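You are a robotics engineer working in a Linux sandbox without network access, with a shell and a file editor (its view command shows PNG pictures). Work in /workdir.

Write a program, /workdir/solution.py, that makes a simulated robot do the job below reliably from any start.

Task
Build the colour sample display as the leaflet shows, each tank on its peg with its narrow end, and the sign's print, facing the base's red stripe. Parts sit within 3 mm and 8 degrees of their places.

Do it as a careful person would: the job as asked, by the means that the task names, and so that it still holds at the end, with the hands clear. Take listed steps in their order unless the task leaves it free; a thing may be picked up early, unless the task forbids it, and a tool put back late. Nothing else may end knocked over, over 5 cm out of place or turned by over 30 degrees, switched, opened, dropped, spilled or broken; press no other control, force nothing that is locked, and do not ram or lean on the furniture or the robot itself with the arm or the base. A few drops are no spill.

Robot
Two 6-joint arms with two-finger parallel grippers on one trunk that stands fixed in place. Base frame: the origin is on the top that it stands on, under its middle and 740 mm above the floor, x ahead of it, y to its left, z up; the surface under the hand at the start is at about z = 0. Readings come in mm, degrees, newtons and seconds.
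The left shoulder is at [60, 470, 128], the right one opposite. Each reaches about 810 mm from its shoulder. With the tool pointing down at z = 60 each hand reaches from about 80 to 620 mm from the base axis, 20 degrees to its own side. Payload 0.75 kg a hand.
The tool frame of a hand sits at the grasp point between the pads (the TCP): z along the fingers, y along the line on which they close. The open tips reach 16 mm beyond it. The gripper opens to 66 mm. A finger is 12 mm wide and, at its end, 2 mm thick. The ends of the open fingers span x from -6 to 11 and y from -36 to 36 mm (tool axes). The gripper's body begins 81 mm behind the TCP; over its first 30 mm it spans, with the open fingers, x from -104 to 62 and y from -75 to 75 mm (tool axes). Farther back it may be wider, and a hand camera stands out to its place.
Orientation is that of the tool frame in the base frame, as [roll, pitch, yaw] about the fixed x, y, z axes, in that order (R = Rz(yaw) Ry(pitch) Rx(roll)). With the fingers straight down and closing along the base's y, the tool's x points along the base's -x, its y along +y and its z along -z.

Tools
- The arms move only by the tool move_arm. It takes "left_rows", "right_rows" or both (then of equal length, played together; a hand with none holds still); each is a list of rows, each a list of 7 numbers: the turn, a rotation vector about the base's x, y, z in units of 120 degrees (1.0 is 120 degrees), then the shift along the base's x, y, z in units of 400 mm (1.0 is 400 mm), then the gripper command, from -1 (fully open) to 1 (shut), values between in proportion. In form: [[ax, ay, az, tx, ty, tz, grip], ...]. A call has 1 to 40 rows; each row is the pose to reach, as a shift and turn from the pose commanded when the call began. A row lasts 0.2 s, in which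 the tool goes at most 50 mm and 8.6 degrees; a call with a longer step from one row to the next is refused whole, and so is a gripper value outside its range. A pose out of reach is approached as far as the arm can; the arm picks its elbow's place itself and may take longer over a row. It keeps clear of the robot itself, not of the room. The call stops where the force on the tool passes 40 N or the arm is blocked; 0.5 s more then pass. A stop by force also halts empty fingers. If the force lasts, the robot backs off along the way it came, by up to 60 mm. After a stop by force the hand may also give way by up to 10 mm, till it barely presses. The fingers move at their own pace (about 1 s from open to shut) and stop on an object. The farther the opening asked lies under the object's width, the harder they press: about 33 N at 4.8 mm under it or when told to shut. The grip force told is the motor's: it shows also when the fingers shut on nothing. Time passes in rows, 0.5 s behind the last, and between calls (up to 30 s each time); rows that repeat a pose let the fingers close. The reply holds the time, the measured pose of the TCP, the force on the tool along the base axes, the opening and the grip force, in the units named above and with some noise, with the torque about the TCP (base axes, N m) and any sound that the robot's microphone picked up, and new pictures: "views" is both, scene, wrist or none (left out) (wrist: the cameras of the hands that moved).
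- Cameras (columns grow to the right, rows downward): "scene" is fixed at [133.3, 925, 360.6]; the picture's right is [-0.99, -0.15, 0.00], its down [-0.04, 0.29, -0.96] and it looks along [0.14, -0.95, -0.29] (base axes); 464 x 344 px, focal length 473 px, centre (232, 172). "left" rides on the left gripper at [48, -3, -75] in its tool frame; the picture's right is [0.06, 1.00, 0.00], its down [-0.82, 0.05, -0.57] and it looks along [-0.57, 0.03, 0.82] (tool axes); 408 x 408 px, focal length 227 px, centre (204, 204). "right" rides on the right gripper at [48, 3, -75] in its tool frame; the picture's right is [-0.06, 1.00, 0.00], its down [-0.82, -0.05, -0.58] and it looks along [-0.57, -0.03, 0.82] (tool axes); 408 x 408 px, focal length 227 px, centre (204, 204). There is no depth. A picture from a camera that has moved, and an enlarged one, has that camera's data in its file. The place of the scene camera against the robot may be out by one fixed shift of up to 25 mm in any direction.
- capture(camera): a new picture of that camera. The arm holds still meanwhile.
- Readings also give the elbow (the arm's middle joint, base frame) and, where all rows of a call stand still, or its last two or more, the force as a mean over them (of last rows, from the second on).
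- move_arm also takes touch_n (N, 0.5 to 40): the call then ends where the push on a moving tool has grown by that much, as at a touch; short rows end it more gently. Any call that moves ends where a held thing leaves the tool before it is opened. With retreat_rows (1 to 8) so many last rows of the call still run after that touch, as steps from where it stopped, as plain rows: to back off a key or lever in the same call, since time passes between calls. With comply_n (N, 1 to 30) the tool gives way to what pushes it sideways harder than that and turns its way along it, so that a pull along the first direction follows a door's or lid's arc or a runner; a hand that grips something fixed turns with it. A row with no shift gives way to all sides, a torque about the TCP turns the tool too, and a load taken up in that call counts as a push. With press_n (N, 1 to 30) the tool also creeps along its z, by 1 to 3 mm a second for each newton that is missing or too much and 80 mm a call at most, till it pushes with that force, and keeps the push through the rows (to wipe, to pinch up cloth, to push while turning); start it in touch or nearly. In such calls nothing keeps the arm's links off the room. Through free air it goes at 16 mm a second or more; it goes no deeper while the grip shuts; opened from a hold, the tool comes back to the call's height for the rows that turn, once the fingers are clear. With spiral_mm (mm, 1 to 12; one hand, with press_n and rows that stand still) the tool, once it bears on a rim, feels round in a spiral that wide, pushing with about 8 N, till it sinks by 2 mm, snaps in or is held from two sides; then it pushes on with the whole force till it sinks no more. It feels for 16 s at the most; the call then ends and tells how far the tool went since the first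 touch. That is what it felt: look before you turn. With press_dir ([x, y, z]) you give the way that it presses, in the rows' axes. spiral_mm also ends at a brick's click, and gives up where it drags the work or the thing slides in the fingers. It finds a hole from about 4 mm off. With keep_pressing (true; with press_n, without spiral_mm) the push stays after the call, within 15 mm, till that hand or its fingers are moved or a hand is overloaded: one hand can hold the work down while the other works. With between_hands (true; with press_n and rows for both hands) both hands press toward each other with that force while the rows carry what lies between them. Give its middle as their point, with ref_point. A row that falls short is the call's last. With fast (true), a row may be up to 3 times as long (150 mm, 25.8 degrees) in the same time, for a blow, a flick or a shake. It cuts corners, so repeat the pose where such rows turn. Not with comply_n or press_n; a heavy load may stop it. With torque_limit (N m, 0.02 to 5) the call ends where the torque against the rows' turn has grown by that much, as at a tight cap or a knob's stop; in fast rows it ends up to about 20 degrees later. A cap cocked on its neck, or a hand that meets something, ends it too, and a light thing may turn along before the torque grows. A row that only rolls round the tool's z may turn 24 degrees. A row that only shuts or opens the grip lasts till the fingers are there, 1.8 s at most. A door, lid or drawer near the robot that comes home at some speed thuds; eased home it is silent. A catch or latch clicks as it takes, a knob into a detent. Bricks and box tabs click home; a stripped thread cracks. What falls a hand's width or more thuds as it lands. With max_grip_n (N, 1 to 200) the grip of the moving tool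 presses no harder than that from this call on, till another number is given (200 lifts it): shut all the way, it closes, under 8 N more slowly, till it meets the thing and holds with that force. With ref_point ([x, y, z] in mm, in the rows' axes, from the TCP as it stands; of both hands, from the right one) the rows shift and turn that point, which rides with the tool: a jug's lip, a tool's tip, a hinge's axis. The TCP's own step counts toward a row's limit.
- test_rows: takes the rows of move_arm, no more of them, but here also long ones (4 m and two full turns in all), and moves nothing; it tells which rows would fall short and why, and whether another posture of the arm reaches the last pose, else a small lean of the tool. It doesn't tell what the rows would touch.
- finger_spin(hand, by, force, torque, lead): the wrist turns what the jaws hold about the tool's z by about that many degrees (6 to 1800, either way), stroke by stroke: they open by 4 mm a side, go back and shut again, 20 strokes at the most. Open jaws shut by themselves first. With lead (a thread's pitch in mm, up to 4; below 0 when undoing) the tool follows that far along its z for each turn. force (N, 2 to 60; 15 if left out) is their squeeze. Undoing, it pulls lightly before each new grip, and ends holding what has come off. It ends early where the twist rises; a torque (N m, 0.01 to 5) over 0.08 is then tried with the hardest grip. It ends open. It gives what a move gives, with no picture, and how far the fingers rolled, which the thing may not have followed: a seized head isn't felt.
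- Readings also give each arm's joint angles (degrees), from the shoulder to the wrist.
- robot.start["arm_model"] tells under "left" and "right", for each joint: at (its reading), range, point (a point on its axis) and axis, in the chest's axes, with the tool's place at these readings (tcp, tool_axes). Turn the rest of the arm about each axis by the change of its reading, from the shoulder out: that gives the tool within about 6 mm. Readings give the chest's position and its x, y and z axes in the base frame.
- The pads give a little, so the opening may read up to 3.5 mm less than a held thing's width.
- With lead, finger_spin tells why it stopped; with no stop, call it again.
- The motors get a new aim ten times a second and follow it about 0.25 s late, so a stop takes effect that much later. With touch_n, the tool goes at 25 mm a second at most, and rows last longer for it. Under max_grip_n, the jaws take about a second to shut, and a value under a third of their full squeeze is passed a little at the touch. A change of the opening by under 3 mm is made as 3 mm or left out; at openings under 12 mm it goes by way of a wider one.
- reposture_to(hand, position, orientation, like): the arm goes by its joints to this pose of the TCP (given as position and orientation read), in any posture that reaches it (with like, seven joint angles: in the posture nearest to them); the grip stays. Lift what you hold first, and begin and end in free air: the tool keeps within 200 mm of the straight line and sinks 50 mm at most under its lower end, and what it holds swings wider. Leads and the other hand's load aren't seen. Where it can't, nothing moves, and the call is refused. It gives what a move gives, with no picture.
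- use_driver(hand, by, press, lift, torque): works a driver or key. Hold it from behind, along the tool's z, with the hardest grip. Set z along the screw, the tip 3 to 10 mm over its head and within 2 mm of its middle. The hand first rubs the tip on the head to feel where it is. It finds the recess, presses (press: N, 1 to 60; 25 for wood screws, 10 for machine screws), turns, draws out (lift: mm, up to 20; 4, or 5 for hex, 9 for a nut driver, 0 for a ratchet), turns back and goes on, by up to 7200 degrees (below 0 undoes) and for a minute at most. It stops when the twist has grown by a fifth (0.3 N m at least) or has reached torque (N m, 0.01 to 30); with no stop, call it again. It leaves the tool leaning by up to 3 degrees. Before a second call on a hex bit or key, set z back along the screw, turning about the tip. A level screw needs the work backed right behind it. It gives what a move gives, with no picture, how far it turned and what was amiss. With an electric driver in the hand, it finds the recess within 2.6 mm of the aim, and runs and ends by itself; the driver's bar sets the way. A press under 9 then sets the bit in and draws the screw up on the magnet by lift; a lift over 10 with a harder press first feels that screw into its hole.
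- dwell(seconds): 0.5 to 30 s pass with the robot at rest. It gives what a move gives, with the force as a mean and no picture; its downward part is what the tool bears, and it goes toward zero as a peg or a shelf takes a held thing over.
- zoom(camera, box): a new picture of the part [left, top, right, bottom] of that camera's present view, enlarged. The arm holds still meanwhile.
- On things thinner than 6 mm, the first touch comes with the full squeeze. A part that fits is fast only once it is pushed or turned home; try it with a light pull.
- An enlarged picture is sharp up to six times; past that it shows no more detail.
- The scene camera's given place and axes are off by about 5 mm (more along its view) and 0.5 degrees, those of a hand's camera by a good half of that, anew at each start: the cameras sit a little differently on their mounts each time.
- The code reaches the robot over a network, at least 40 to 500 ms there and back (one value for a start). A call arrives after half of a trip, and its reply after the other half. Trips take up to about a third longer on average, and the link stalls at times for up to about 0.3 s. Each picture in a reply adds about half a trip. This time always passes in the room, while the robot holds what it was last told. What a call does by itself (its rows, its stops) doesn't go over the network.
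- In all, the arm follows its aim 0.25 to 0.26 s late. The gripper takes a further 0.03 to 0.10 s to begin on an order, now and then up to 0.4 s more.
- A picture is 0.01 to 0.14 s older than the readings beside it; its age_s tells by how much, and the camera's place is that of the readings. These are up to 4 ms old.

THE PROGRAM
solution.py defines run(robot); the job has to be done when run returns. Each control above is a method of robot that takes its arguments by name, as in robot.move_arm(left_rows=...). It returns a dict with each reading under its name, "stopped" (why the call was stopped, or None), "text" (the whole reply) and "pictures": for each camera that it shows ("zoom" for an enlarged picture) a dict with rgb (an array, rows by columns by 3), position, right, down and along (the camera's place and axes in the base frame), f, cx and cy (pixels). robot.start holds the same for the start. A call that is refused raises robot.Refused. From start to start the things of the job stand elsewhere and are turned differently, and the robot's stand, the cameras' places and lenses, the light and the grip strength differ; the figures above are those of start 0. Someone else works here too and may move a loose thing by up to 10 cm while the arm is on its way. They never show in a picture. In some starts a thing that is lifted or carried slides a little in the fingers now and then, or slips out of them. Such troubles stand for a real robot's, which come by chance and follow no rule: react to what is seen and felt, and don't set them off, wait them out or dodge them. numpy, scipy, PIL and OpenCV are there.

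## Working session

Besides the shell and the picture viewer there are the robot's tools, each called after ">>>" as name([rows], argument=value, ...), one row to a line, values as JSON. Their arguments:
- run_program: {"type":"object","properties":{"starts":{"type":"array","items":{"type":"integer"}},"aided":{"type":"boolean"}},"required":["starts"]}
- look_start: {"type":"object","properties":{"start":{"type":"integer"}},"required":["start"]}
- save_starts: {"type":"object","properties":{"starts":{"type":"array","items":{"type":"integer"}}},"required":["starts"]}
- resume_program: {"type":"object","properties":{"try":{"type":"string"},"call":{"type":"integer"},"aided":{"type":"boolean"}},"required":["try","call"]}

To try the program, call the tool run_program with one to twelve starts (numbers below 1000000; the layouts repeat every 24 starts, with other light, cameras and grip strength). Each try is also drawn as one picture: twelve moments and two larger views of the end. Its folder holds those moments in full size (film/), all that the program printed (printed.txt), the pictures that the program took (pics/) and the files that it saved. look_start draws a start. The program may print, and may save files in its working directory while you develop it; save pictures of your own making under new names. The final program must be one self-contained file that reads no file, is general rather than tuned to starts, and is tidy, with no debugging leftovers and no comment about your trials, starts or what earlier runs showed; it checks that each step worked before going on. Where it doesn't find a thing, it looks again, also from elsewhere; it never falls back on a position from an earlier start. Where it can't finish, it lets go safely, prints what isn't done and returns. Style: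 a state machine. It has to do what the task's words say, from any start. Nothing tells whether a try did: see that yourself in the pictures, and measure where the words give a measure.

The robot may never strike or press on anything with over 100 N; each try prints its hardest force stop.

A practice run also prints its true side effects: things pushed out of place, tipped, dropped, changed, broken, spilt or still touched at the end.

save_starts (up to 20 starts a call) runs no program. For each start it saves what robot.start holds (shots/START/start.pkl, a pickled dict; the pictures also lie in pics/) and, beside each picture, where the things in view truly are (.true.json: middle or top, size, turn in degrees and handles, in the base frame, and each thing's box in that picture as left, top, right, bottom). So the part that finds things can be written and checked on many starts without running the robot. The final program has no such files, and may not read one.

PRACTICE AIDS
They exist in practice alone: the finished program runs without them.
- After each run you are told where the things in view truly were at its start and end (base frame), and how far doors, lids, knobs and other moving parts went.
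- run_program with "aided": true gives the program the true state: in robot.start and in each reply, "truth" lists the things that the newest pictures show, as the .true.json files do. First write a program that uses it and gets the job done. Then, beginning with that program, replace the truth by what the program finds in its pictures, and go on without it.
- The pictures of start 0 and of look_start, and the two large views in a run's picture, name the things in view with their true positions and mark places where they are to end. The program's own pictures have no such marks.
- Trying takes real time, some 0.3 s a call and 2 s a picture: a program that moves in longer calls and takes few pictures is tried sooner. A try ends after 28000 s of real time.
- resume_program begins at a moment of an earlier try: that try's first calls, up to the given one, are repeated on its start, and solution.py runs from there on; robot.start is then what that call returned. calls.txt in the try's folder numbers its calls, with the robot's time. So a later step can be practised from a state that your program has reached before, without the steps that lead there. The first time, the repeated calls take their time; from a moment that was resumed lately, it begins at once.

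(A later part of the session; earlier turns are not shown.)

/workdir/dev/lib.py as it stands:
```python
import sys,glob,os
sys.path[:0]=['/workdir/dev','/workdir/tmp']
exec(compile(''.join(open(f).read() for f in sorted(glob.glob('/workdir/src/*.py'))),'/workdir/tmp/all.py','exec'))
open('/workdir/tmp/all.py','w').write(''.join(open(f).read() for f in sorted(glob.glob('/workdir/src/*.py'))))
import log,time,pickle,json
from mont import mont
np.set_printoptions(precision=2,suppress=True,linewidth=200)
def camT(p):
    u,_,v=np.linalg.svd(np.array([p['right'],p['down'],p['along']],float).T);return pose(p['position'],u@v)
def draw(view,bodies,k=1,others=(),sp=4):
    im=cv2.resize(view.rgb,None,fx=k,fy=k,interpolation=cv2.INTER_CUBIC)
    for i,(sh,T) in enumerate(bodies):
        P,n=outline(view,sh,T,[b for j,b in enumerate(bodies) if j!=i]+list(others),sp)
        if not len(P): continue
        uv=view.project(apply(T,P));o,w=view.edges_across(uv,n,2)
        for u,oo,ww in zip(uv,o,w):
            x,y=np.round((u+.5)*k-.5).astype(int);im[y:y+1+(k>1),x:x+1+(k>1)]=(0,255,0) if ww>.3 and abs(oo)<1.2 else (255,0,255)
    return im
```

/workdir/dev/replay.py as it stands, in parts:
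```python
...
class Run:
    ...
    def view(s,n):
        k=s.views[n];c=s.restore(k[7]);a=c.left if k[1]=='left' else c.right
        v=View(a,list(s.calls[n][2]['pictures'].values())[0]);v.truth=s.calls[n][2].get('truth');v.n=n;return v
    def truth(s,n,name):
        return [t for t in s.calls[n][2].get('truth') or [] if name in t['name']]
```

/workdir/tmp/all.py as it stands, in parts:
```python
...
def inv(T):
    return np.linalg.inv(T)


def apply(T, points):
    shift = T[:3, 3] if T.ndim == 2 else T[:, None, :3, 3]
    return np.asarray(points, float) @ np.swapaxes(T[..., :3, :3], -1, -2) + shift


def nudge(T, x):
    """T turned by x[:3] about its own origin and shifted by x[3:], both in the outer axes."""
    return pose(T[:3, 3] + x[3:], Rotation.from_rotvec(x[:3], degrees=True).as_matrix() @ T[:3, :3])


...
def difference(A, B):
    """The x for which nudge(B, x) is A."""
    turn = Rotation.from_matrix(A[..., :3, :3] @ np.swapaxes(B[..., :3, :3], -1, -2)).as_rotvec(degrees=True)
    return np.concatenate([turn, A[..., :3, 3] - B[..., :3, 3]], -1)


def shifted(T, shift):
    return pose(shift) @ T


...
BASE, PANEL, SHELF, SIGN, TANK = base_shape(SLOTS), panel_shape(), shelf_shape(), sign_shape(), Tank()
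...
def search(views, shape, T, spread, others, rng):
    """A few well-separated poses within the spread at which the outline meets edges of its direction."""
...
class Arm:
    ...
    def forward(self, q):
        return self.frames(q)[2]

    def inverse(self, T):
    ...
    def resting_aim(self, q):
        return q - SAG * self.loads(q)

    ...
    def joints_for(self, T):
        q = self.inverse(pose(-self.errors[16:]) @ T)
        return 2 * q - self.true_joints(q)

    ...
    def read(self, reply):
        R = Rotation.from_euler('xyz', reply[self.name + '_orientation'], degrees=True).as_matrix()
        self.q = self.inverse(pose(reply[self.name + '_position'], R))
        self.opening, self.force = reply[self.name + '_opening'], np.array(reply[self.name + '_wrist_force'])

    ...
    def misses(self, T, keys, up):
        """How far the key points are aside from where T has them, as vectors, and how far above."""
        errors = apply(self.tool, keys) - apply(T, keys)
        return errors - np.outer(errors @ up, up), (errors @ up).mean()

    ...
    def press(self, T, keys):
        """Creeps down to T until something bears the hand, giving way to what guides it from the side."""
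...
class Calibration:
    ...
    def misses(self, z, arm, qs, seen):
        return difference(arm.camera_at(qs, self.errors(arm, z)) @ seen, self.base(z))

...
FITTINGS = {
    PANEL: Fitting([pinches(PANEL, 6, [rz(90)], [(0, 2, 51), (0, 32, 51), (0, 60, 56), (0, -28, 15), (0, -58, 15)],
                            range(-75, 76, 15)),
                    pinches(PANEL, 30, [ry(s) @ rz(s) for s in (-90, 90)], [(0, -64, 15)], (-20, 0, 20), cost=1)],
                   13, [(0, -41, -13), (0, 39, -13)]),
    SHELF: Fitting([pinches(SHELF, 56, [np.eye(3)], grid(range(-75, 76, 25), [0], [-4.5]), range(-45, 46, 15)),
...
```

```bash
cd /workdir/dev && cat > sm.py <<'EOF'
"""seating tries and final offsets per run"""
import sys,re,glob
for d in sorted(glob.glob(f'/workdir/runs/{int(sys.argv[1]):03d}_start*'),key=lambda d:int(d.split('start')[1])):
    L=open(d+'/trace.txt').read().splitlines();out=[];tries={};cur=None;st=None;last='';sign=''
    for l in L:
        m=re.search(r'== (\w+) ?(.*)',l)
        if m: st,cur=m.groups()
        if st=='seat' and ' settle ' in l: tries[cur]=tries.get(cur,0)+1
        if ' gauge ' in l: last=l
        if 'confirm True' in l:
            out.append(f"{cur[:2]}{tries.pop(cur,0)}")
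            if cur=='sign': sign=last[last.index('rel'):][:95]
    print(d.split('/')[-1][4:],' '.join(out),sign,'setbacks',sum('SETBACK' in l for l in L),L[-1][-28:])
EOF
python3 sm.py 16
```

```text
start8 si1 si1 sh1 sh1 bl1 pu1 bl1 wh1 re1 or3 ye1 gr1 si1 rel [-0.6  0.   0.1  0.3 -0.1 -0. ] true (array([0.6, 0.8, 0. ]), 0) 1.1s setbacks 0 [736 1198s] END 13 cpu 217
start9 si1 si1 sh1 sh1 bl1 pu1 bl1 wh1 re1 or1 ye1 gr1 si1 rel [-0.3  0.2 -0.   0.5 -0.5 -0. ] true (array([ 1. , -0.4,  0. ]), 0) 0.8s setbacks 0 [583 1074s] END 13 cpu 163
start10 si1 si1 sh1 sh1 bl1 pu1 bl1 wh1 re1 or1 ye1 gr1 si1 rel [ 0.  -0.2  0.1 -0.1  0.2 -0. ] true (array([-1.3,  0.1,  0. ]), 0) 1.1s setbacks 7 [674 1115s] END 13 cpu 202
start11 si1 si1 sh1 sh1 bl1 pu1 bl1 wh1 re1 or1 ye1 gr1 si1 rel [ 0.5  0.  -0.   0.  -0.1  0. ] true (array([ 2.1, -0.2,  0. ]), 0) 1.2s setbacks 0 [604 945s] END 13 cpu 176
start12 si1 si1 sh1 sh1 bl1 pu1 bl1 wh1 re1 or1 ye1 gr1 si1 rel [ 0.7  0.3 -0.   0.3  0.4  0.1] true (array([0.9, 0.1, 0. ]), 0) 0.8s setbacks 3 [679 1154s] END 13 cpu 195
start13 si1 si1 sh1 sh1 bl1 pu1 bl1 wh1 re1 or2 ye1 gr1 si3 rel [-0.2 -0.2 -0.3  0.8  0.4  0.1] true (array([1.7, 0.2, 0. ]), 0) 1.2s setbacks 0 [617 935s] END 13 cpu 172
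start14 si1 si1 sh1 sh1 bl1 pu1 bl1 wh1 re1 or1 ye1 gr1 si1 rel [0.5 0.1 0.1 1.2 0.1 0.3] true (array([ 2. , -0.2,  0. ]), 0) 0.8s setbacks 1 [639 1024s] END 13 cpu 162
start15 si1 si1 sh1 sh1 bl1 pu1 bl1 wh1 re1 or1 ye1 gr1 si1 rel [-0.4  0.2  0.1  0.7  0.3 -0. ] true (array([ 0.4, -0.2,  0. ]), 0) 1.2s setbacks 0 [632 994s] END 13 cpu 180
start16   setbacks 3 [195 450s] END 0 cpu 163
start17 si1 si1 sh1 sh1 bl1 pu1 bl1 wh1 re1 or1 ye1 gr1 si1 rel [-0.1  0.2 -0.   0.1  0.2 -0. ] true (array([0.2, 0. , 0. ]), 0) 1.8s setbacks 0 [647 1116s] END 13 cpu 186
start18 si1 si1 sh1 sh1 bl1 pu1 bl1 wh1 re1 ye1 gr1 si1 rel [-0.6 -0.3 -0.  -0.4 -0.6  0.1] true (array([-1.9,  0.4,  0. ]), 0) 1.0s setbacks 7 [662 1040s] END 12 cpu 214
start19 si1 si1 sh1 sh1 bl1 pu1 bl1 wh1 re1 or1 ye1 gr1 si11 rel [-0.1  0.   0.   0.   0.1 -0. ] true (array([-0.3, -0.3,  0. ]), 0) 1.1s setbacks 4 [924 1617s] END 13 cpu 275
```

```bash
cd /workdir/dev && cat > s2.py <<'EOF'
"""per-call joint behaviour"""
from replay import *
run,a0,b0=sys.argv[1],int(sys.argv[2]),int(sys.argv[3])
R=Run(run);c=R.cell;aim={a.name:a.forward(a.aim) for a in c.arms};last={}
for i,cl in enumerate(R.calls):
    if not cl or cl[0]!='move_arm': continue
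    n,k,r=cl;a=c.left if 'left_rows' in k else c.right;q0=a.q.copy();T0=a.forward(q0);a.read(r)
    row=np.array(k[a.name+'_rows'][-1]);prev=a.inverse(aim[a.name])
    if a0<=i<=b0:
        d=difference(nudge(T0,row[:6]*([120]*3+[400]*3)),T0);dq=a.inverse(nudge(T0,d))-q0
        print(i,a.name[0],'q',a.q.round(0),'cmd dq',dq,'dq',a.q-q0,'dp',difference(a.forward(a.q),T0)[3:].round(1),'F',a.force)
EOF
python3 s2.py 16_19 718 777
```

```text
719 l q [ 62.  15.  82.   9.  55. -27.] cmd dq [ 0.64  1.75  0.4  -0.35 -0.57  0.75] dq [-0.02  0.02  1.33 -0.17 -1.33  0.15] dp [ 0.6  1.2 -7.2] F [0.  4.2 0.7]
720 l q [ 62.  16.  82.   9.  55. -27.] cmd dq [ 0.16  0.4  -0.32 -0.    0.    0.  ] dq [ 0.08  0.46 -0.07  0.    0.17  0.07] dp [-0.6 -0.5 -4. ] F [-2.7  7.2 -2.2]
721 l q [ 62.  16.  83.   9.  54. -27.] cmd dq [ 0.09  0.09  0.81 -0.   -0.42  0.  ] dq [ 0.13  0.08  0.53  0.05 -0.83 -0.07] dp [-0.7 -1.  -3. ] F [-1.8  3.1  0.2]
722 l q [ 62.  16.  83.  10.  54. -27.] cmd dq [-0.64  0.1   0.73  0.26 -0.61 -0.75] dq [-0.06  0.2   0.21  0.35  0.03 -0.68] dp [-0.7  0.4 -3.1] F [0.2 1.3 3.1]
723 l q [ 62.  16.  83.  10.  54. -27.] cmd dq [-0.04  0.02  0.5  -0.02  0.03  0.13] dq [ 0.02  0.02  0.4   0.1  -0.71  0.1 ] dp [ 0.1 -0.7 -1.7] F [ 2.5 -4.   4.4]
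724 l q [ 62.  16.  83.  10.  54. -27.] cmd dq [-0.02  0.03  0.39 -0.13 -0.71 -0.  ] dq [-0.02  0.01  0.07  0.02 -0.07 -0.04] dp [ 0.1  0.1 -0.4] F [ 0.2 -0.5  5.4]
725 l q [ 62.  16.  84.  10.  53. -27.] cmd dq [ 0.64  0.05  0.32 -0.09 -0.07  0.02] dq [ 0.    0.01  0.49 -0.05 -0.41  0.22] dp [-0.1  0.7 -2.8] F [ 1.7 -2.3  4.6]
726 l q [ 62.  16.  85.   9.  53. -28.] cmd dq [ 0.05  0.    0.49 -0.   -0.41 -0.55] dq [ 0.02 -0.01  1.06 -0.35 -0.5  -0.75] dp [-0.5  2.9 -6.4] F [ 1.1 -0.8  3.1]
729 l q [ 62.  17.  84.   9.  53. -28.] cmd dq [ 0.05  0.83 -1.29  0.    0.18  0.25] dq [-0.02  0.89 -0.75  0.08  0.46  0.06] dp [ 0.9 -2.  -3.8] F [-3.3  8.7 -2.4]
730 l q [ 62.  17.  85.   9.  52. -27.] cmd dq [ 0.07  0.25  0.9  -0.   -0.22  0.06] dq [ 0.19  0.03  0.64 -0.24 -0.89  0.33] dp [-0.7 -0.4 -3.3] F [ 2.  -1.3  2.3]
731 l q [ 62.  17.  85.  10.  52. -28.] cmd dq [-0.    0.19  0.85  0.11 -0.88  0.  ] dq [-0.13  0.03  0.37  0.35 -0.39 -0.29] dp [ 0.2  0.4 -2. ] F [ 1.1 -1.6  6.2]
732 l q [ 62.  17.  86.  10.  51. -28.] cmd dq [ 0.04  0.23  0.35 -0.   -0.39 -0.  ] dq [-0.03  0.01  0.52  0.09 -0.63 -0.05] dp [ 0.1  0.3 -2.6] F [ 2.1 -1.   6. ]
733 l q [ 62.  17.  86.  10.  50. -28.] cmd dq [ 0.05  0.34  0.25  0.   -0.63 -0.02] dq [ 0.05  0.06  0.26  0.26 -0.78 -0.05] dp [-0.1 -1.6 -1. ] F [ 1.2 -0.4  8.7]
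734 l q [ 62.  17.  86.  10.  50. -28.] cmd dq [ 0.08  0.38 -0.71 -0.14  0.14 -0.04] dq [ 0.05  0.17 -0.17  0.09 -0.18 -0.01] dp [ 0.1 -1.5 -0.1] F [-2.1  5.8  7.4]
735 l q [ 62.  18.  85.  10.  50. -28.] cmd dq [ 0.03  0.36 -0.21  0.09 -0.11 -0.01] dq [ 0.08  0.29 -0.4  -0.12 -0.04  0.17] dp [ 0.5 -1.9  0. ] F [-2.9  7.7  7.7]
738 l q [ 62.  16.  86.  11.  50. -28.] cmd dq [-1.09 -3.72  1.26  1.34 -0.99 -0.87] dq [-0.34 -1.26  0.95  0.75 -0.27 -0.52] dp [-0.5  3.7  6.1] F [ 4.5 -9.6 -1. ]
739 l q [ 62.  16.  87.  11.  49. -29.] cmd dq [-0.1  -0.52  0.95  0.76 -0.29 -0.54] dq [-0.26 -0.55  0.92  0.69 -0.47 -0.8 ] dp [-0.5  2.6 -0.1] F [  5.6 -10.5   0.2]
740 l q [ 61.  16.  88.  12.  49. -29.] cmd dq [ 0.46  0.    0.88  0.67 -0.47 -0.8 ] dq [-0.15 -0.19  0.98  0.45 -0.65 -0.55] dp [-0.6  2.1 -3.6] F [ 6.1 -9.7  0.2]
741 l q [ 61.  16.  89.  12.  48. -30.] cmd dq [ 0.1   1.55  0.48  0.42 -0.6  -0.52] dq [-0.04 -0.06  0.57  0.39 -0.85 -0.7 ] dp [-0.1 -0.3 -1.7] F [ 3.  -1.8  5.9]
742 l q [ 61.  16.  89.  13.  47. -31.] cmd dq [-0.04  0.41  0.3   0.39 -0.85 -0.64] dq [ 0.02  0.08  0.2   0.38 -0.6  -0.35] dp [-0.2 -1.3 -0.9] F [0.4 3.1 7.2]
743 l q [ 61.  16.  89.  13.  47. -31.] cmd dq [ 0.02  0.35  0.21  0.21 -0.6  -0.13] dq [-0.07  0.13  0.06  0.55 -0.54 -0.44] dp [ 0.4 -1.6 -0.4] F [-0.7  4.7  8.7]
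744 l q [ 61.  16.  89.  13.  46. -31.] cmd dq [-0.07  0.22  0.25 -0.22 -0.55  0.23] dq [ 0.04  0.13 -0.08  0.15 -0.44 -0.05] dp [ 0.4 -1.8  0.2] F [ 0.7  2.1 11.4]
745 l q [ 61.  16.  89.  13.  46. -31.] cmd dq [ 0.04  0.07  0.33 -0.31 -0.45  0.03] dq [ 0.02  0.05  0.    0.14 -0.22 -0.08] dp [ 0.  -0.8  0. ] F [ 1.3 -0.6 12.4]
748 l q [ 61.  15.  90.  14.  46. -32.] cmd dq [ 0.   -2.82 -0.11  1.58 -0.19 -1.08] dq [-0.08 -0.56  0.99  0.38 -0.67 -0.56] dp [-1.   2.2 -0.3] F [ 6.5 -7.6 -2.3]
749 l q [ 61.  15.  91.  14.  45. -33.] cmd dq [-0.08 -0.18  0.96  0.37 -0.67 -0.55] dq [-0.18 -0.67  1.09  0.59 -0.69 -0.87] dp [-0.8  2.7  0.2] F [ 5.9 -9.9  1. ]
750 l q [ 61.  15.  91.  15.  44. -33.] cmd dq [-0.17  1.34  0.28  0.19 -0.65  0.02] dq [-0.04  0.07  0.08  0.28 -0.38 -0.08] dp [ 0.4 -0.8 -0.4] F [-0.8  3.4  5.4]
751 l q [ 61.  15.  91.  15.  44. -33.] cmd dq [-0.04  0.33  0.16 -0.   -0.38  0.  ] dq [ 0.03 -0.    0.07  0.23 -0.33 -0.13] dp [-0.2 -0.9  0.2] F [1.  3.  6.9]
752 l q [ 61.  15.  91.  15.  44. -33.] cmd dq [ 0.03  0.29  0.13 -0.09 -0.33 -0.09] dq [ 0.01  0.11  0.03  0.13 -0.55  0.16] dp [ 0.7 -1.4 -0.2] F [1.  0.1 8.6]
753 l q [ 61.  15.  92.  15.  43. -33.] cmd dq [ 0.01  0.18  0.17 -0.18 -0.55 -0.73] dq [ 0.07 -0.05  0.16  0.05 -0.35 -0.33] dp [-0.3 -0.5  0. ] F [-1.6  4.3 10. ]
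754 l q [ 61.  15.  91.  15.  43. -33.] cmd dq [ 0.07  0.2   0.08 -0.01 -0.17 -0.  ] dq [ 0.18  0.13 -0.08 -0.08 -0.46 -0.12] dp [-0.2 -2.   0.1] F [ 0.7  0.4 11.3]
757 l q [ 61.  14.  87.  13.  48. -31.] cmd dq [-0.42 -3.46 -5.44 -1.27  5.12  2.77] dq [-0.05 -1.17 -3.96 -1.63  5.54  2.37] dp [ 0.5  1.3 27.6] F [ 0.1 -0.3 -5.6]
758 l q [ 61.  13.  86.  12.  50. -29.] cmd dq [ 0.35 -0.79 -1.32 -1.39  1.86  1.43] dq [-0.02 -0.91 -1.14 -1.21  1.67  1.45] dp [ 1.4  2.6 12.7] F [ 1.5 -0.4 -5.1]
761 l q [ 61.  13.  88.  14.  47. -31.] cmd dq [-0.73 -0.32  3.03  2.05 -3.31 -2.28] dq [ 0.01 -0.26  2.03  1.63 -3.05 -1.67] dp [-1.8 -2.3 -5.5] F [ 4.6 -9.4  0.7]
762 l q [ 61.  13.  89.  14.  46. -32.] cmd dq [-0.15 -0.08  0.93  0.75 -0.91 -0.7 ] dq [-0.03  0.01  0.7   0.66 -0.73 -0.84] dp [-1.   0.  -3.3] F [  3.9 -10.3   1.1]
763 l q [ 61.  12.  90.  15.  46. -32.] cmd dq [-0.16 -0.08  0.55  0.36 -0.53 -0.27] dq [-0.06 -0.28  0.57  0.12 -0.49 -0.01] dp [ 0.   1.2 -0.5] F [ 5.  -9.9  2.4]
764 l q [ 61.  12.  90.  15.  45. -32.] cmd dq [-0.1   1.39  0.04  0.3  -0.2  -0.21] dq [-0.29 -0.16  0.54  0.89 -0.83 -0.56] dp [ 1.1  0.1 -0.3] F [-0.4 -3.   5.4]
765 l q [ 61.  13.  90.  15.  45. -32.] cmd dq [ 0.57  0.28 -0.65 -0.38  0.44  0.24] dq [ 0.03  0.35 -0.28 -0.31  0.48  0.03] dp [ 0.1  0.1 -2.3] F [-4.   6.8  1.1]
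766 l q [ 61.  13.  90.  15.  45. -32.] cmd dq [ 0.13  0.12  0.85 -0.02 -0.47  0.01] dq [ 0.05  0.22  0.39 -0.14 -0.49  0.01] dp [ 0.2  0.1 -4. ] F [0.3 0.  2.4]
767 l q [ 61.  13.  91.  15.  44. -33.] cmd dq [ 0.11  0.06  0.5   0.26 -0.6  -0.68] dq [-0.06  0.04  0.45  0.32 -0.41 -0.53] dp [-0.2  0.5 -2.6] F [-0.3 -0.3  3.3]
768 l q [ 61.  13.  91.  15.  44. -33.] cmd dq [-0.01  0.16  0.56  0.33 -0.41 -0.5 ] dq [ 0.02  0.13  0.49  0.12 -0.38 -0.19] dp [-0.6  0.6 -3.8] F [0.9 1.3 1.8]
769 l q [ 61.  13.  92.  15.  43. -33.] cmd dq [ 0.02  0.12  0.52  0.35 -0.37 -0.27] dq [ 0.03  0.01  0.81 -0.08 -0.68 -0.08] dp [-0.4  1.4 -4.5] F [ 1.5 -0.8  2.4]
772 l q [ 61.  13.  93.  16.  43. -34.] cmd dq [-0.    0.15  1.04  0.03 -0.68 -0.07] dq [-0.11  0.09  1.    0.42 -0.67 -0.78] dp [-0.6  2.1 -6.3] F [0.4 1.7 2.3]
773 l q [ 61.  13.  94.  16.  42. -34.] cmd dq [-0.08  0.31  1.07  0.4  -0.67 -0.77] dq [-0.09  0.19  0.76  0.28 -0.56 -0.39] dp [-0.2  1.6 -5.8] F [ 2.7 -1.8  5. ]
774 l q [ 61.  13.  94.  17.  41. -35.] cmd dq [-0.09  0.45  0.75  0.26 -0.55 -0.38] dq [-0.03 -0.01  0.65  0.64 -1.16 -0.75] dp [ 0.1 -0.7 -2. ] F [ 3.  -1.2 10.2]
777 l q [ 61.  12.  91.  15.  46. -33.] cmd dq [-0.64 -3.35 -4.98 -2.14  4.53  2.77] dq [-0.14 -1.54 -3.39 -2.02  5.06  2.31] dp [ 1.3  2.7 27.3] F [ 0.5 -0.8 -4.9]
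```

```bash
cd /workdir/dev && tail -14 ../runs/016_start11/trace.txt | cut -c1-200; tail -9 ../runs/016_start18/trace.txt | cut -c1-200; cat g3.py g1.py g2.py
```

```text
[548 883s]   gauge a0.88/216/1.2 a0.92/738/0.9 q 0.91/287 slid [-0.5 -0.  -0.  -0.  -0.5 -0.2] rel [-0.   0.3 -0.1 -2.2  0.6 39.8] true (array([-1.5,  1.8, 38. ]), 1) 1.3s
[553 890s]   settle 5 steps, off 1.2 F -4.7
[559 896s]   press 6 steps [-0.2  1.5  0. ] -2.9 F [  2.9 -18.1   4.2]
[561 896s]   gauge a0.89/172/0.9 a0.93/639/1.2 q 0.89/227 slid [-0.1  0.1 -0.  -0.  -0.4 -0.1] rel [-0.  -0.4  0.1  1.2 -0.2 17.3] true (array([ 1.2,  0.1, 16. ]), 1) 1.1s
[571 908s]   press 10 steps [0.  1.1 0. ] 1.6 F [ 0.8 -6.2 12.3]
[573 908s]   gauge a0.92/170/1.2 a0.90/583/1.3 q 0.94/206 slid [ 4.1  0.8  0.  -1.   3.1  5.3] rel [-0.4 -4.   0.2  5.  -0.3  6.8] true (array([ 2.1, -0.2,  0. ]), 0) 1.2s
[589 927s]   press 16 steps [-0.5  3.6  0. ] 7.0 F [  0.  -10.   12.9]
[591 927s]   gauge a0.88/162/1.2 a0.92/615/1.1 q 0.85/207 slid [-0.   0.1  0.1 -0.6  1.4 -3.4] rel [ 0.3 -0.7  0.   4.9 -0.5  3.4] true (array([ 2.1, -0.2,  0. ]), 0) 1.2s
[594 931s]   press 3 steps [ 0.6 -1.3  0. ] 3.3 F [ 1.5 -7.9 14.3]
[596 931s]   gauge a0.88/163/1.3 a0.82/536/1.1 q 0.90/234 slid [ 0.3  0.1  0.1 -0.2  0.4 -1.6] rel [-0.   0.  -0.1 -1.1 -0.2  1.6] true (array([-2.9,  0.2,  0. ]), 1) 0.8s
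[601 936s]   gauge a0.87/415/0.9 a0.91/678/1.1 q 0.90/494 slid [-0.2  0.5 -0.1  0.3  0.2  0.1] rel [ 0.5  0.  -0.   0.  -0.1  0. ] true (array([ 2.1, -0.2,  0. ]), 0) 1.2s
[601 936s]   confirm True
[601 936s] == finish 
[604 945s] END 13 cpu 176
[622 996s]   gauge a0.76/229/0.4 a0.83/652/2.7 q 0.75/300 slid [-3.6 -0.7  0.   0.3 -3.4 -0.8] rel [ 0.3 -3.5 -0.2  1.6 -0.5 13.9] true (array([ 0.1,  0.3, 14. ]), 7) 0.8s
[638 1013s]   press 16 steps [ 0.7 -1.3  0. ] -0.7 F [ 5.6 -4.7  4.7]
[640 1013s]   gauge a0.83/206/0.9 a0.89/718/0.3 q 0.83/318 slid [-1.3 -0.1  0.  -0.  -1.2  0.1] rel [-0.  -1.7 -0.6  3.2  0.4 -0.5] true (array([0.2, 1.3, 0. ]), 0) 0.8s
[653 1027s]   press 12 steps [0.7 0.1 0. ] -0.6 F [ 2.9 -2.   9.8]
[655 1027s]   gauge a0.79/199/1.0 a0.89/724/1.3 q 0.84/330 slid [-0.3 -0.1  0.1 -0.3  0.1  0.3] rel [ 0.2 -0.7  0.  -0.6  0.6 -0.5] true (array([-1.8,  1.4,  0. ]), 0) 1.0s
[660 1033s]   gauge a0.81/320/0.9 a0.89/702/0.8 q 0.87/575 slid [-0.3  0.6 -0.  -1.   0.6  0.2] rel [-0.6 -0.3 -0.  -0.4 -0.6  0.1] true (array([-1.9,  0.4,  0. ]), 0) 1.0s
[660 1033s]   confirm True
[660 1033s] == finish 
[662 1040s] END 12 cpu 214
"""draws the gaugings RUN:CALL"""
from replay import *
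import lib
from r10 import true_rel
CAP={}
_rel=lib.relate
def rel(s,sp,x,o,r):
    out=_rel(s,sp,x,o,r);CAP['l']=(s,out[0],o,out[2]);return out
lib.relate=rel
def regauge(R,n):
    k=2 if n-1 in R.views and R.views[n-1][1]!=R.views[n][1] else 1
    V=[R.view(i) for i in range(n-k+1,n+1)];c=R.cell;part=R.part
    m=[m for m in R.measures if m[4]==n]
    if m: part=c.things[m[0][1]]
    place=c.base.T@part.place
    if abs(yaw_of(inv(place)@part.body[1]))>90: place=place@HALF_TURN
    sp=expect_slide(part) if part.holder else play(place,2.5,(1.5,1.5,3))
    return V,part,Gauge(c).gauge(part,place,V,sp)
if __name__=='__main__':
  ims=[];S=int(os.environ.get('S',520));RR={}
  for a in sys.argv[1:]:
    run,n=a.split(':');n=int(n);R=RR.get(run) or RR.setdefault(run,Run(run))
    V,part,G=regauge(R,n);s,x,o,ag=CAP['l']
    print(a,'q %.2f'%G.fit.quality,'off',np.array([G.lowest,G.height,G.aside,G.adrift]),'turn',difference(inv(G.place)@G.T,np.eye(4))[:3],'true',true_rel(R,n,part,R.cell,G.T),'\n  x',x[1:].round(1).tolist() if os.environ.get('X') else '')
    for v in V:
        B=[(sh,motion(sg@x,o)@T) for w,sh,T,ot,sg in s if w is v]
        ims.append(cv2.resize(draw(v,B,2,[t.body for t in R.cell.tanks if t.seated and t is not part]),(S,S),interpolation=cv2.INTER_AREA))
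  W=min(len(ims),max(1,1600//S))
  while len(ims)%W: ims.append(0*ims[0])
  cv2.imwrite('/workdir/tmp/o.png',np.vstack([np.hstack(ims[i:i+W]) for i in range(0,len(ims),W)])[...,::-1])
"""re-gauges the measures of logged runs and compares with the truth"""
from replay import *
from r10 import true_rel
rows=[]
for run in sys.argv[1:]:
    R=Run(run);prev=None
    for m in R.measures:
        n=m[4];k=2 if n-1 in R.views and R.views[n-1][1]!=R.views[n][1] else 1
        V=[R.view(i) for i in range(n-k+1,n+1)];c=R.cell;part=c.things[m[1]];g=Gauge(c)
        place=c.base.T@part.place
        if abs(yaw_of(inv(place)@part.body[1]))>90: place=place@HALF_TURN
        sp=expect_slide(part) if part.holder else play(place,(1,1,2),(1,1,0.5))
        t=time.process_time();B=c.base.T
        try: G=g.gauge(part,place,V,sp)
        except Setback as e: print(run,n,e);continue
        tr=true_rel(R,n,part,c,G.T)
        if tr is None: continue
        e=[]
        for T,P in((G.T,G.place),(m[2],place)):
            e.append((apply(inv(P)@T,tr[3])-tr[3])*([-1,-1,1] if abs(yaw_of(inv(B)@P))>90 else 1)-tr[0])
        rows.append((run,n,part.name.split()[-1],part.holder is not None,*e,G.fit.quality,G.fit.found,tr[0],G.height,G.aside,G.turn,difference(inv(squared(part.holder.hold,inv(G.T)@part.holder.tool)@pose(PAD))@inv(G.T)@part.holder.tool@pose(PAD),np.eye(4))[[0,2,4]] if part.holder else None,part.holder and part.holder.name,G.home(),time.process_time()-t))
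pickle.dump(rows,open('/workdir/tmp/g1_%s.pkl'%sys.argv[1],'wb'))
import pickle,glob,numpy as np
np.set_printoptions(precision=2,suppress=True,linewidth=200)
rows=[r for f in glob.glob('/workdir/tmp/g1_*.pkl') for r in pickle.load(open(f,'rb'))]
for nm in('panel','shelf','tank','sign'):
    for held in(True,False):
        S=[r for r in rows if r[2]==nm and r[3]==held];a=np.array([r[4] for r in S]);b=np.array([r[5] for r in S])
        if S: print(nm,held,len(S),'new',a.mean(0),a.std(0),'old',b.mean(0),b.std(0),'q',np.percentile([r[6] for r in S],[2,10,50]),'t %.1f'%np.mean([r[-1] for r in S]))
for r in sorted(rows,key=lambda r:-abs(r[4]).max())[:14]: print(*r[:6],'%.2f %.0f'%r[6:8],r[8])
for nm in('sign','tank','shelf','panel'):
  for run in sorted({r[0] for r in rows}):
    S=[r for r in rows if r[2]==nm and r[0]==run and r[3] and abs(r[4]).max()<6];H=[r[8] for r in rows if r[2]==nm and r[0]==run and abs(r[8][2])<1.5]
    if S: print(nm,run,len(S),np.mean([r[4] for r in S],0),np.std([r[4] for r in S],0),'home',len(H),np.mean(H,0) if H else '')
for nm in('sign','panel','shelf','tank'):
  print(nm,*[f"\n  {run} {a[0]} {np.mean(S,0)} {np.std(S,0)}" for run in sorted({r[0] for r in rows}) for a in('left','right') for S in [[r[12] for r in rows if r[2]==nm and r[0]==run and r[13]==a]] if S and nm in ('sign','panel')],np.sqrt(np.mean([r[12]**2 for r in rows if r[2]==nm and r[3]],0)))
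for r in rows:
    if (abs(r[8][2])<2 and np.hypot(*r[8][:2])<2.5)!=r[14]: print('home?',r[14],*r[:4],r[8],'%.1f %.1f %.1f'%r[9:12])
```

```bash
cd /workdir/dev && S=520 python3 g3.py 16_11:573 16_11:591 16_11:601
```

```text
16_11:573 q 0.94 off [-1.1  14.76  5.33  5.29] turn [-0.37 -3.99  0.18] true (array([ 2.14, -0.18,  0.  ]), 0.0, 0, array([ 0.,  0., 36.])) 
  x 
16_11:591 q 0.85 off [2.02 4.68 4.94 4.91] turn [ 0.32 -0.67  0.01] true (array([ 2.14, -0.18,  0.  ]), 0.0, 0, array([ 0.,  0., 36.])) 
  x 
16_11:601 q 0.90 off [-0.41  0.25  0.24  0.07] turn [ 0.56  0.17 -0.05] true (array([ 2.14, -0.18,  0.  ]), 0.0, 0, array([ 0.,  0., 36.])) 
  x 
```

View /workdir/tmp/o.png

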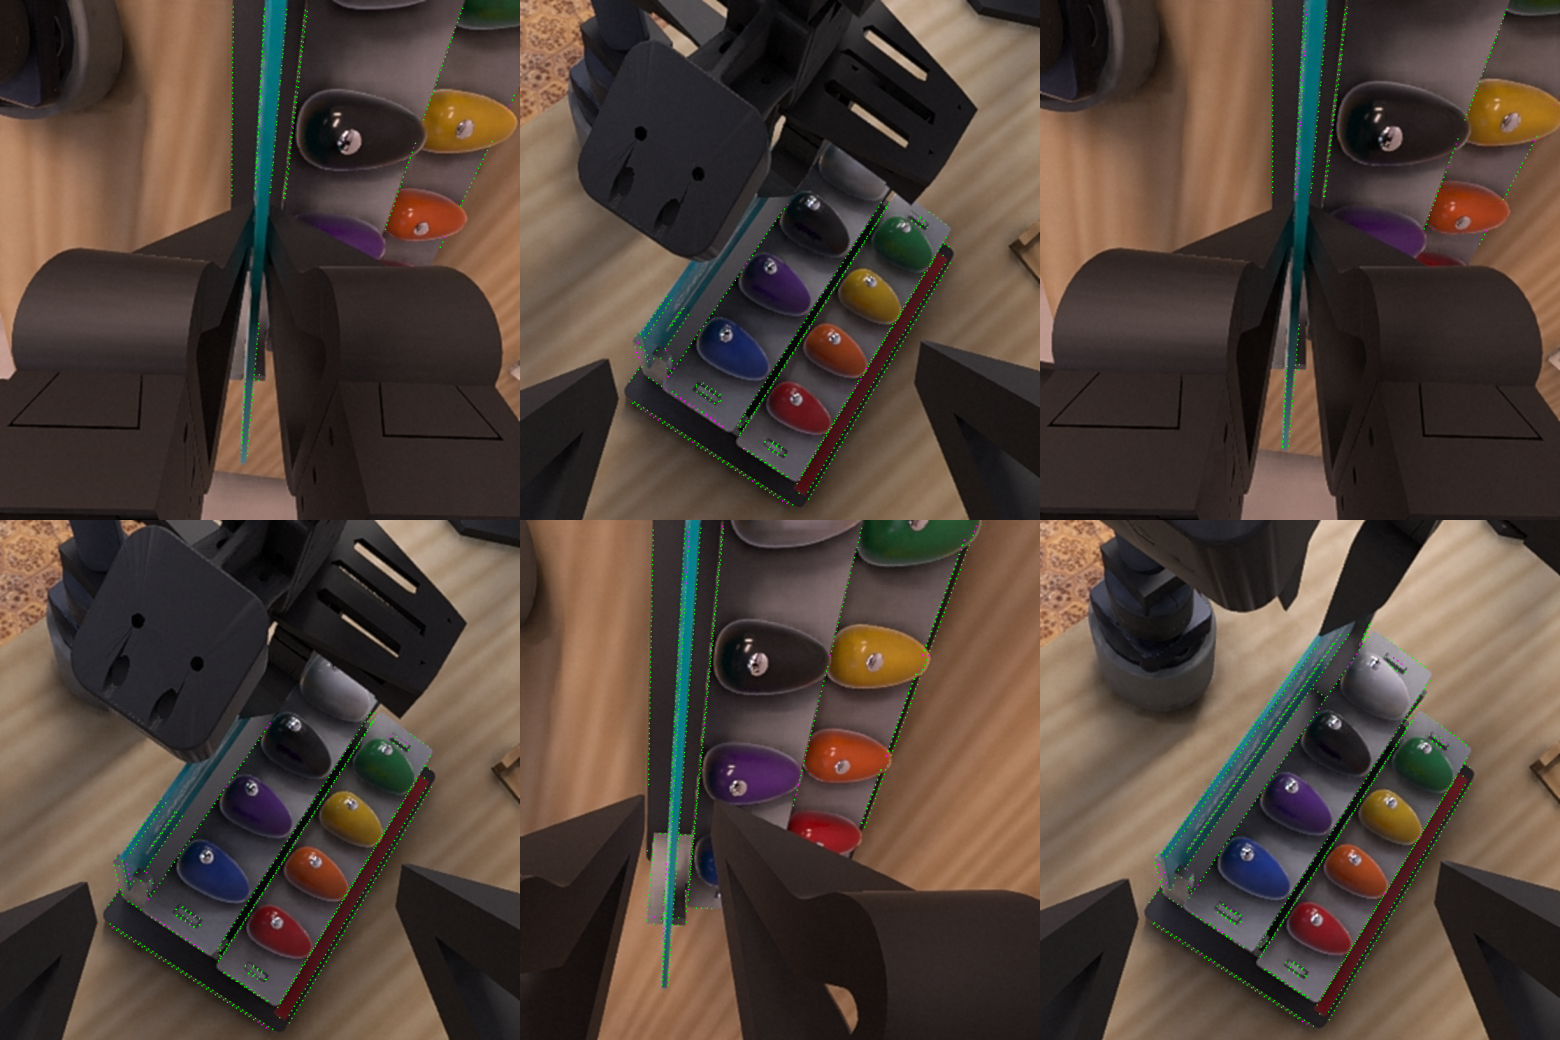

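```bash
cd /workdir/dev && cat > s3.py <<'EOF'
from replay import *
R=Run('16_19');n=771
v=R.view(n);c=R.cell;a=c.left;part=R.part
m=[m for m in R.measures if m[4]==n][0];a.grasp=inv(m[2])@a.tool;T=m[3]@a.grasp;keys=apply(inv(a.grasp),FITTINGS[SIGN].keys)
print(a.misses(T,keys,Z),a.aim-a.resting_aim(a.q))
print('to target',a.joints_for(T)-a.q, 'to target at same height',a.joints_for(shifted(T,14*Z))-a.q)
def send(aims,**k): print('step',aims[-1]-a.aim);raise SystemExit
a.send=send;a.press(T,keys)
EOF
python3 s3.py
```

```text
(array([[-0.37,  4.73,  0.  ],
       [-0.32,  4.85,  0.  ]]), np.float64(16.371543647945856)) [ 0.57  0.84  0.05  0.66  0.18 -0.41]
to target [-0.12  0.81  2.83  3.3  -4.72 -3.37] to target at same height [-0.12  0.03  1.16  2.16 -2.44 -1.91]
step [ 0.    0.13  1.06  0.04 -0.68 -0.09]
```

```bash
cd /workdir/runs && grep -B4 -A3 -H "left the tool\|has left the fingers" 01[0-5]_start*/trace.txt | cut -c1-190 | head -70; python3 - <<'EOF'
import sys;sys.path.insert(0,'/workdir/dev')
from replay import *
R=Run('16_18')
print(R.truth(479,'orange'))
for n in (466,467): print(R.calls[n][2]['text'][:0],R.calls[n][2]['right_position'],len(R.calls[n][1]['right_rows']),R.calls[n][2].get('sound'),[k for k in R.calls[n][2] if 'left_' not in k and 'right_' not in k])
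EOF
```

```text
014_start2/trace.txt-[185 362s] == pick shelf
014_start2/trace.txt-[187 368s]  recognise shelf True [195.6 169.4  22.4] y168.7 t4.1 d [ 0.6 -1.1  0.2  1.1  0.8  2.3] q [0.82] 0.1s
014_start2/trace.txt-[191 372s]   settle 3 steps, off 0.5
014_start2/trace.txt-[192 374s]   closed 55.2
014_start2/trace.txt:[194 376s] !!! SETBACK stopped in row 1 (left hand): the held thing left the tool; the commanded pose is now the measured one openings [0.0, 21.0]
014_start2/trace.txt-[196 379s] == find_part shelf
014_start2/trace.txt-[197 392s]   travel failed 13.7s
014_start2/trace.txt-[197 392s]   travel failed 7.2s
--
014_start3/trace.txt-[536 870s] == pick orange tank
014_start3/trace.txt-[539 878s]  recognise orange tank True [255.2 -72.6  58.1] y4.6 t0.2 d [-0.1 -0.1  1.2 -0.6  0.9 -1.3] q [0.83] 0.1s
014_start3/trace.txt-[543 883s]   settle 3 steps, off 1.4
014_start3/trace.txt-[544 884s]   closed 28.1
014_start3/trace.txt:[546 887s] !!! SETBACK stopped in row 1 (right hand): the held thing left the tool; the commanded pose is now the measured one openings [66.1, 0.0]
014_start3/trace.txt-[548 890s] == find_part orange tank
014_start3/trace.txt-[552 895s]  recognise orange tank False [254.7 -72.6  81.6] y4.8 t0.4 d [0. 0. 0. 0. 0. 0.] q [0.47, 0.43] 1.2s
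014_start3/trace.txt-[553 895s]  identify orange tank [ 257.  -104.3   -0.2] y29.9 t0.0 1.6s
--
014_start5/trace.txt-[320 531s] == pick shelf
014_start5/trace.txt-[322 536s]  recognise shelf True [ 250.2 -175.4    6.2] y17.5 t0.3 d [-0.5 -0.3 -0.1 -0.6 -1.1  0.8] q [0.93] 0.1s
014_start5/trace.txt-[335 553s]   settle 12 steps, off 1.6
014_start5/trace.txt-[336 555s]   closed 55.2
014_start5/trace.txt:[338 559s] !!! SETBACK stopped in row 4 (right hand): the held thing left the tool; the commanded pose is now the measured one openings [66.0, 0.0]
014_start5/trace.txt-[340 562s] == find_part shelf
014_start5/trace.txt-[343 568s]  recognise shelf True [ 248.9 -196.6   60.1] y18.0 t24.0 d [-22.5  -7.7   0.7  -3.3 -17.7  -6.3] q [0.58] 0.9s
014_start5/trace.txt-[343 568s]  plan ('2.1', 'right', 'D', 56, array([ 0. ,  0. , -3.2]), 'lean 15', 'goal [305.7 -14.5  93.9]') 0.9s
--
014_start7/trace.txt-[338 596s]   settle 3 steps, off 0.9
014_start7/trace.txt-[339 598s]   closed 28.0
014_start7/trace.txt-[341 601s]  plan ('9.1', 'right', 'R', 29.5, array([0. , 8. , 7.9]), 'lean 10', 'goal [132.4 -49.6   0. ]') 0.6s
014_start7/trace.txt-[341 601s] == relay purple tank
014_start7/trace.txt:[342 603s] !!! SETBACK stopped in row 1 (right hand): the held thing left the tool; the commanded pose is now the measured one openings [44.0, 0.0]
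014_start7/trace.txt-[344 606s] == find_part purple tank
014_start7/trace.txt-[347 610s]  recognise purple tank False [ 534.4 -368.3   62.2] y82.1 t0.3 d [0. 0. 0. 0. 0. 0.] q [0.16, 0.1] 1.0s
014_start7/trace.txt-[348 610s]  identify purple tank [ 615.5 -364.7   -0.9] y6.5 t0.0 1.9s
[{'name': 'orange sample tank', 'centre': [619.0, -230.0, 15.0], 'size': [29.0, 52.0, 27.0], 'yaw': -92.0, 'tilt': 125, 'foot_top_z': [-8.0, 37.0]}]
 [552.9, -313.1, 93.6] 5 None ['stopped', 'text', 'time', "right joints allow a turn about the tool's z of", 'chest position', 'chest axes', 'truth', 'pictures']
 [537.1, -318.2, 141.1] 3 None ['stopped', 'text', 'time', "right joints allow a turn about the tool's z of", 'chest position', 'chest axes', 'stopped in row 3 (right hand)', 'truth', 'pictures']
```

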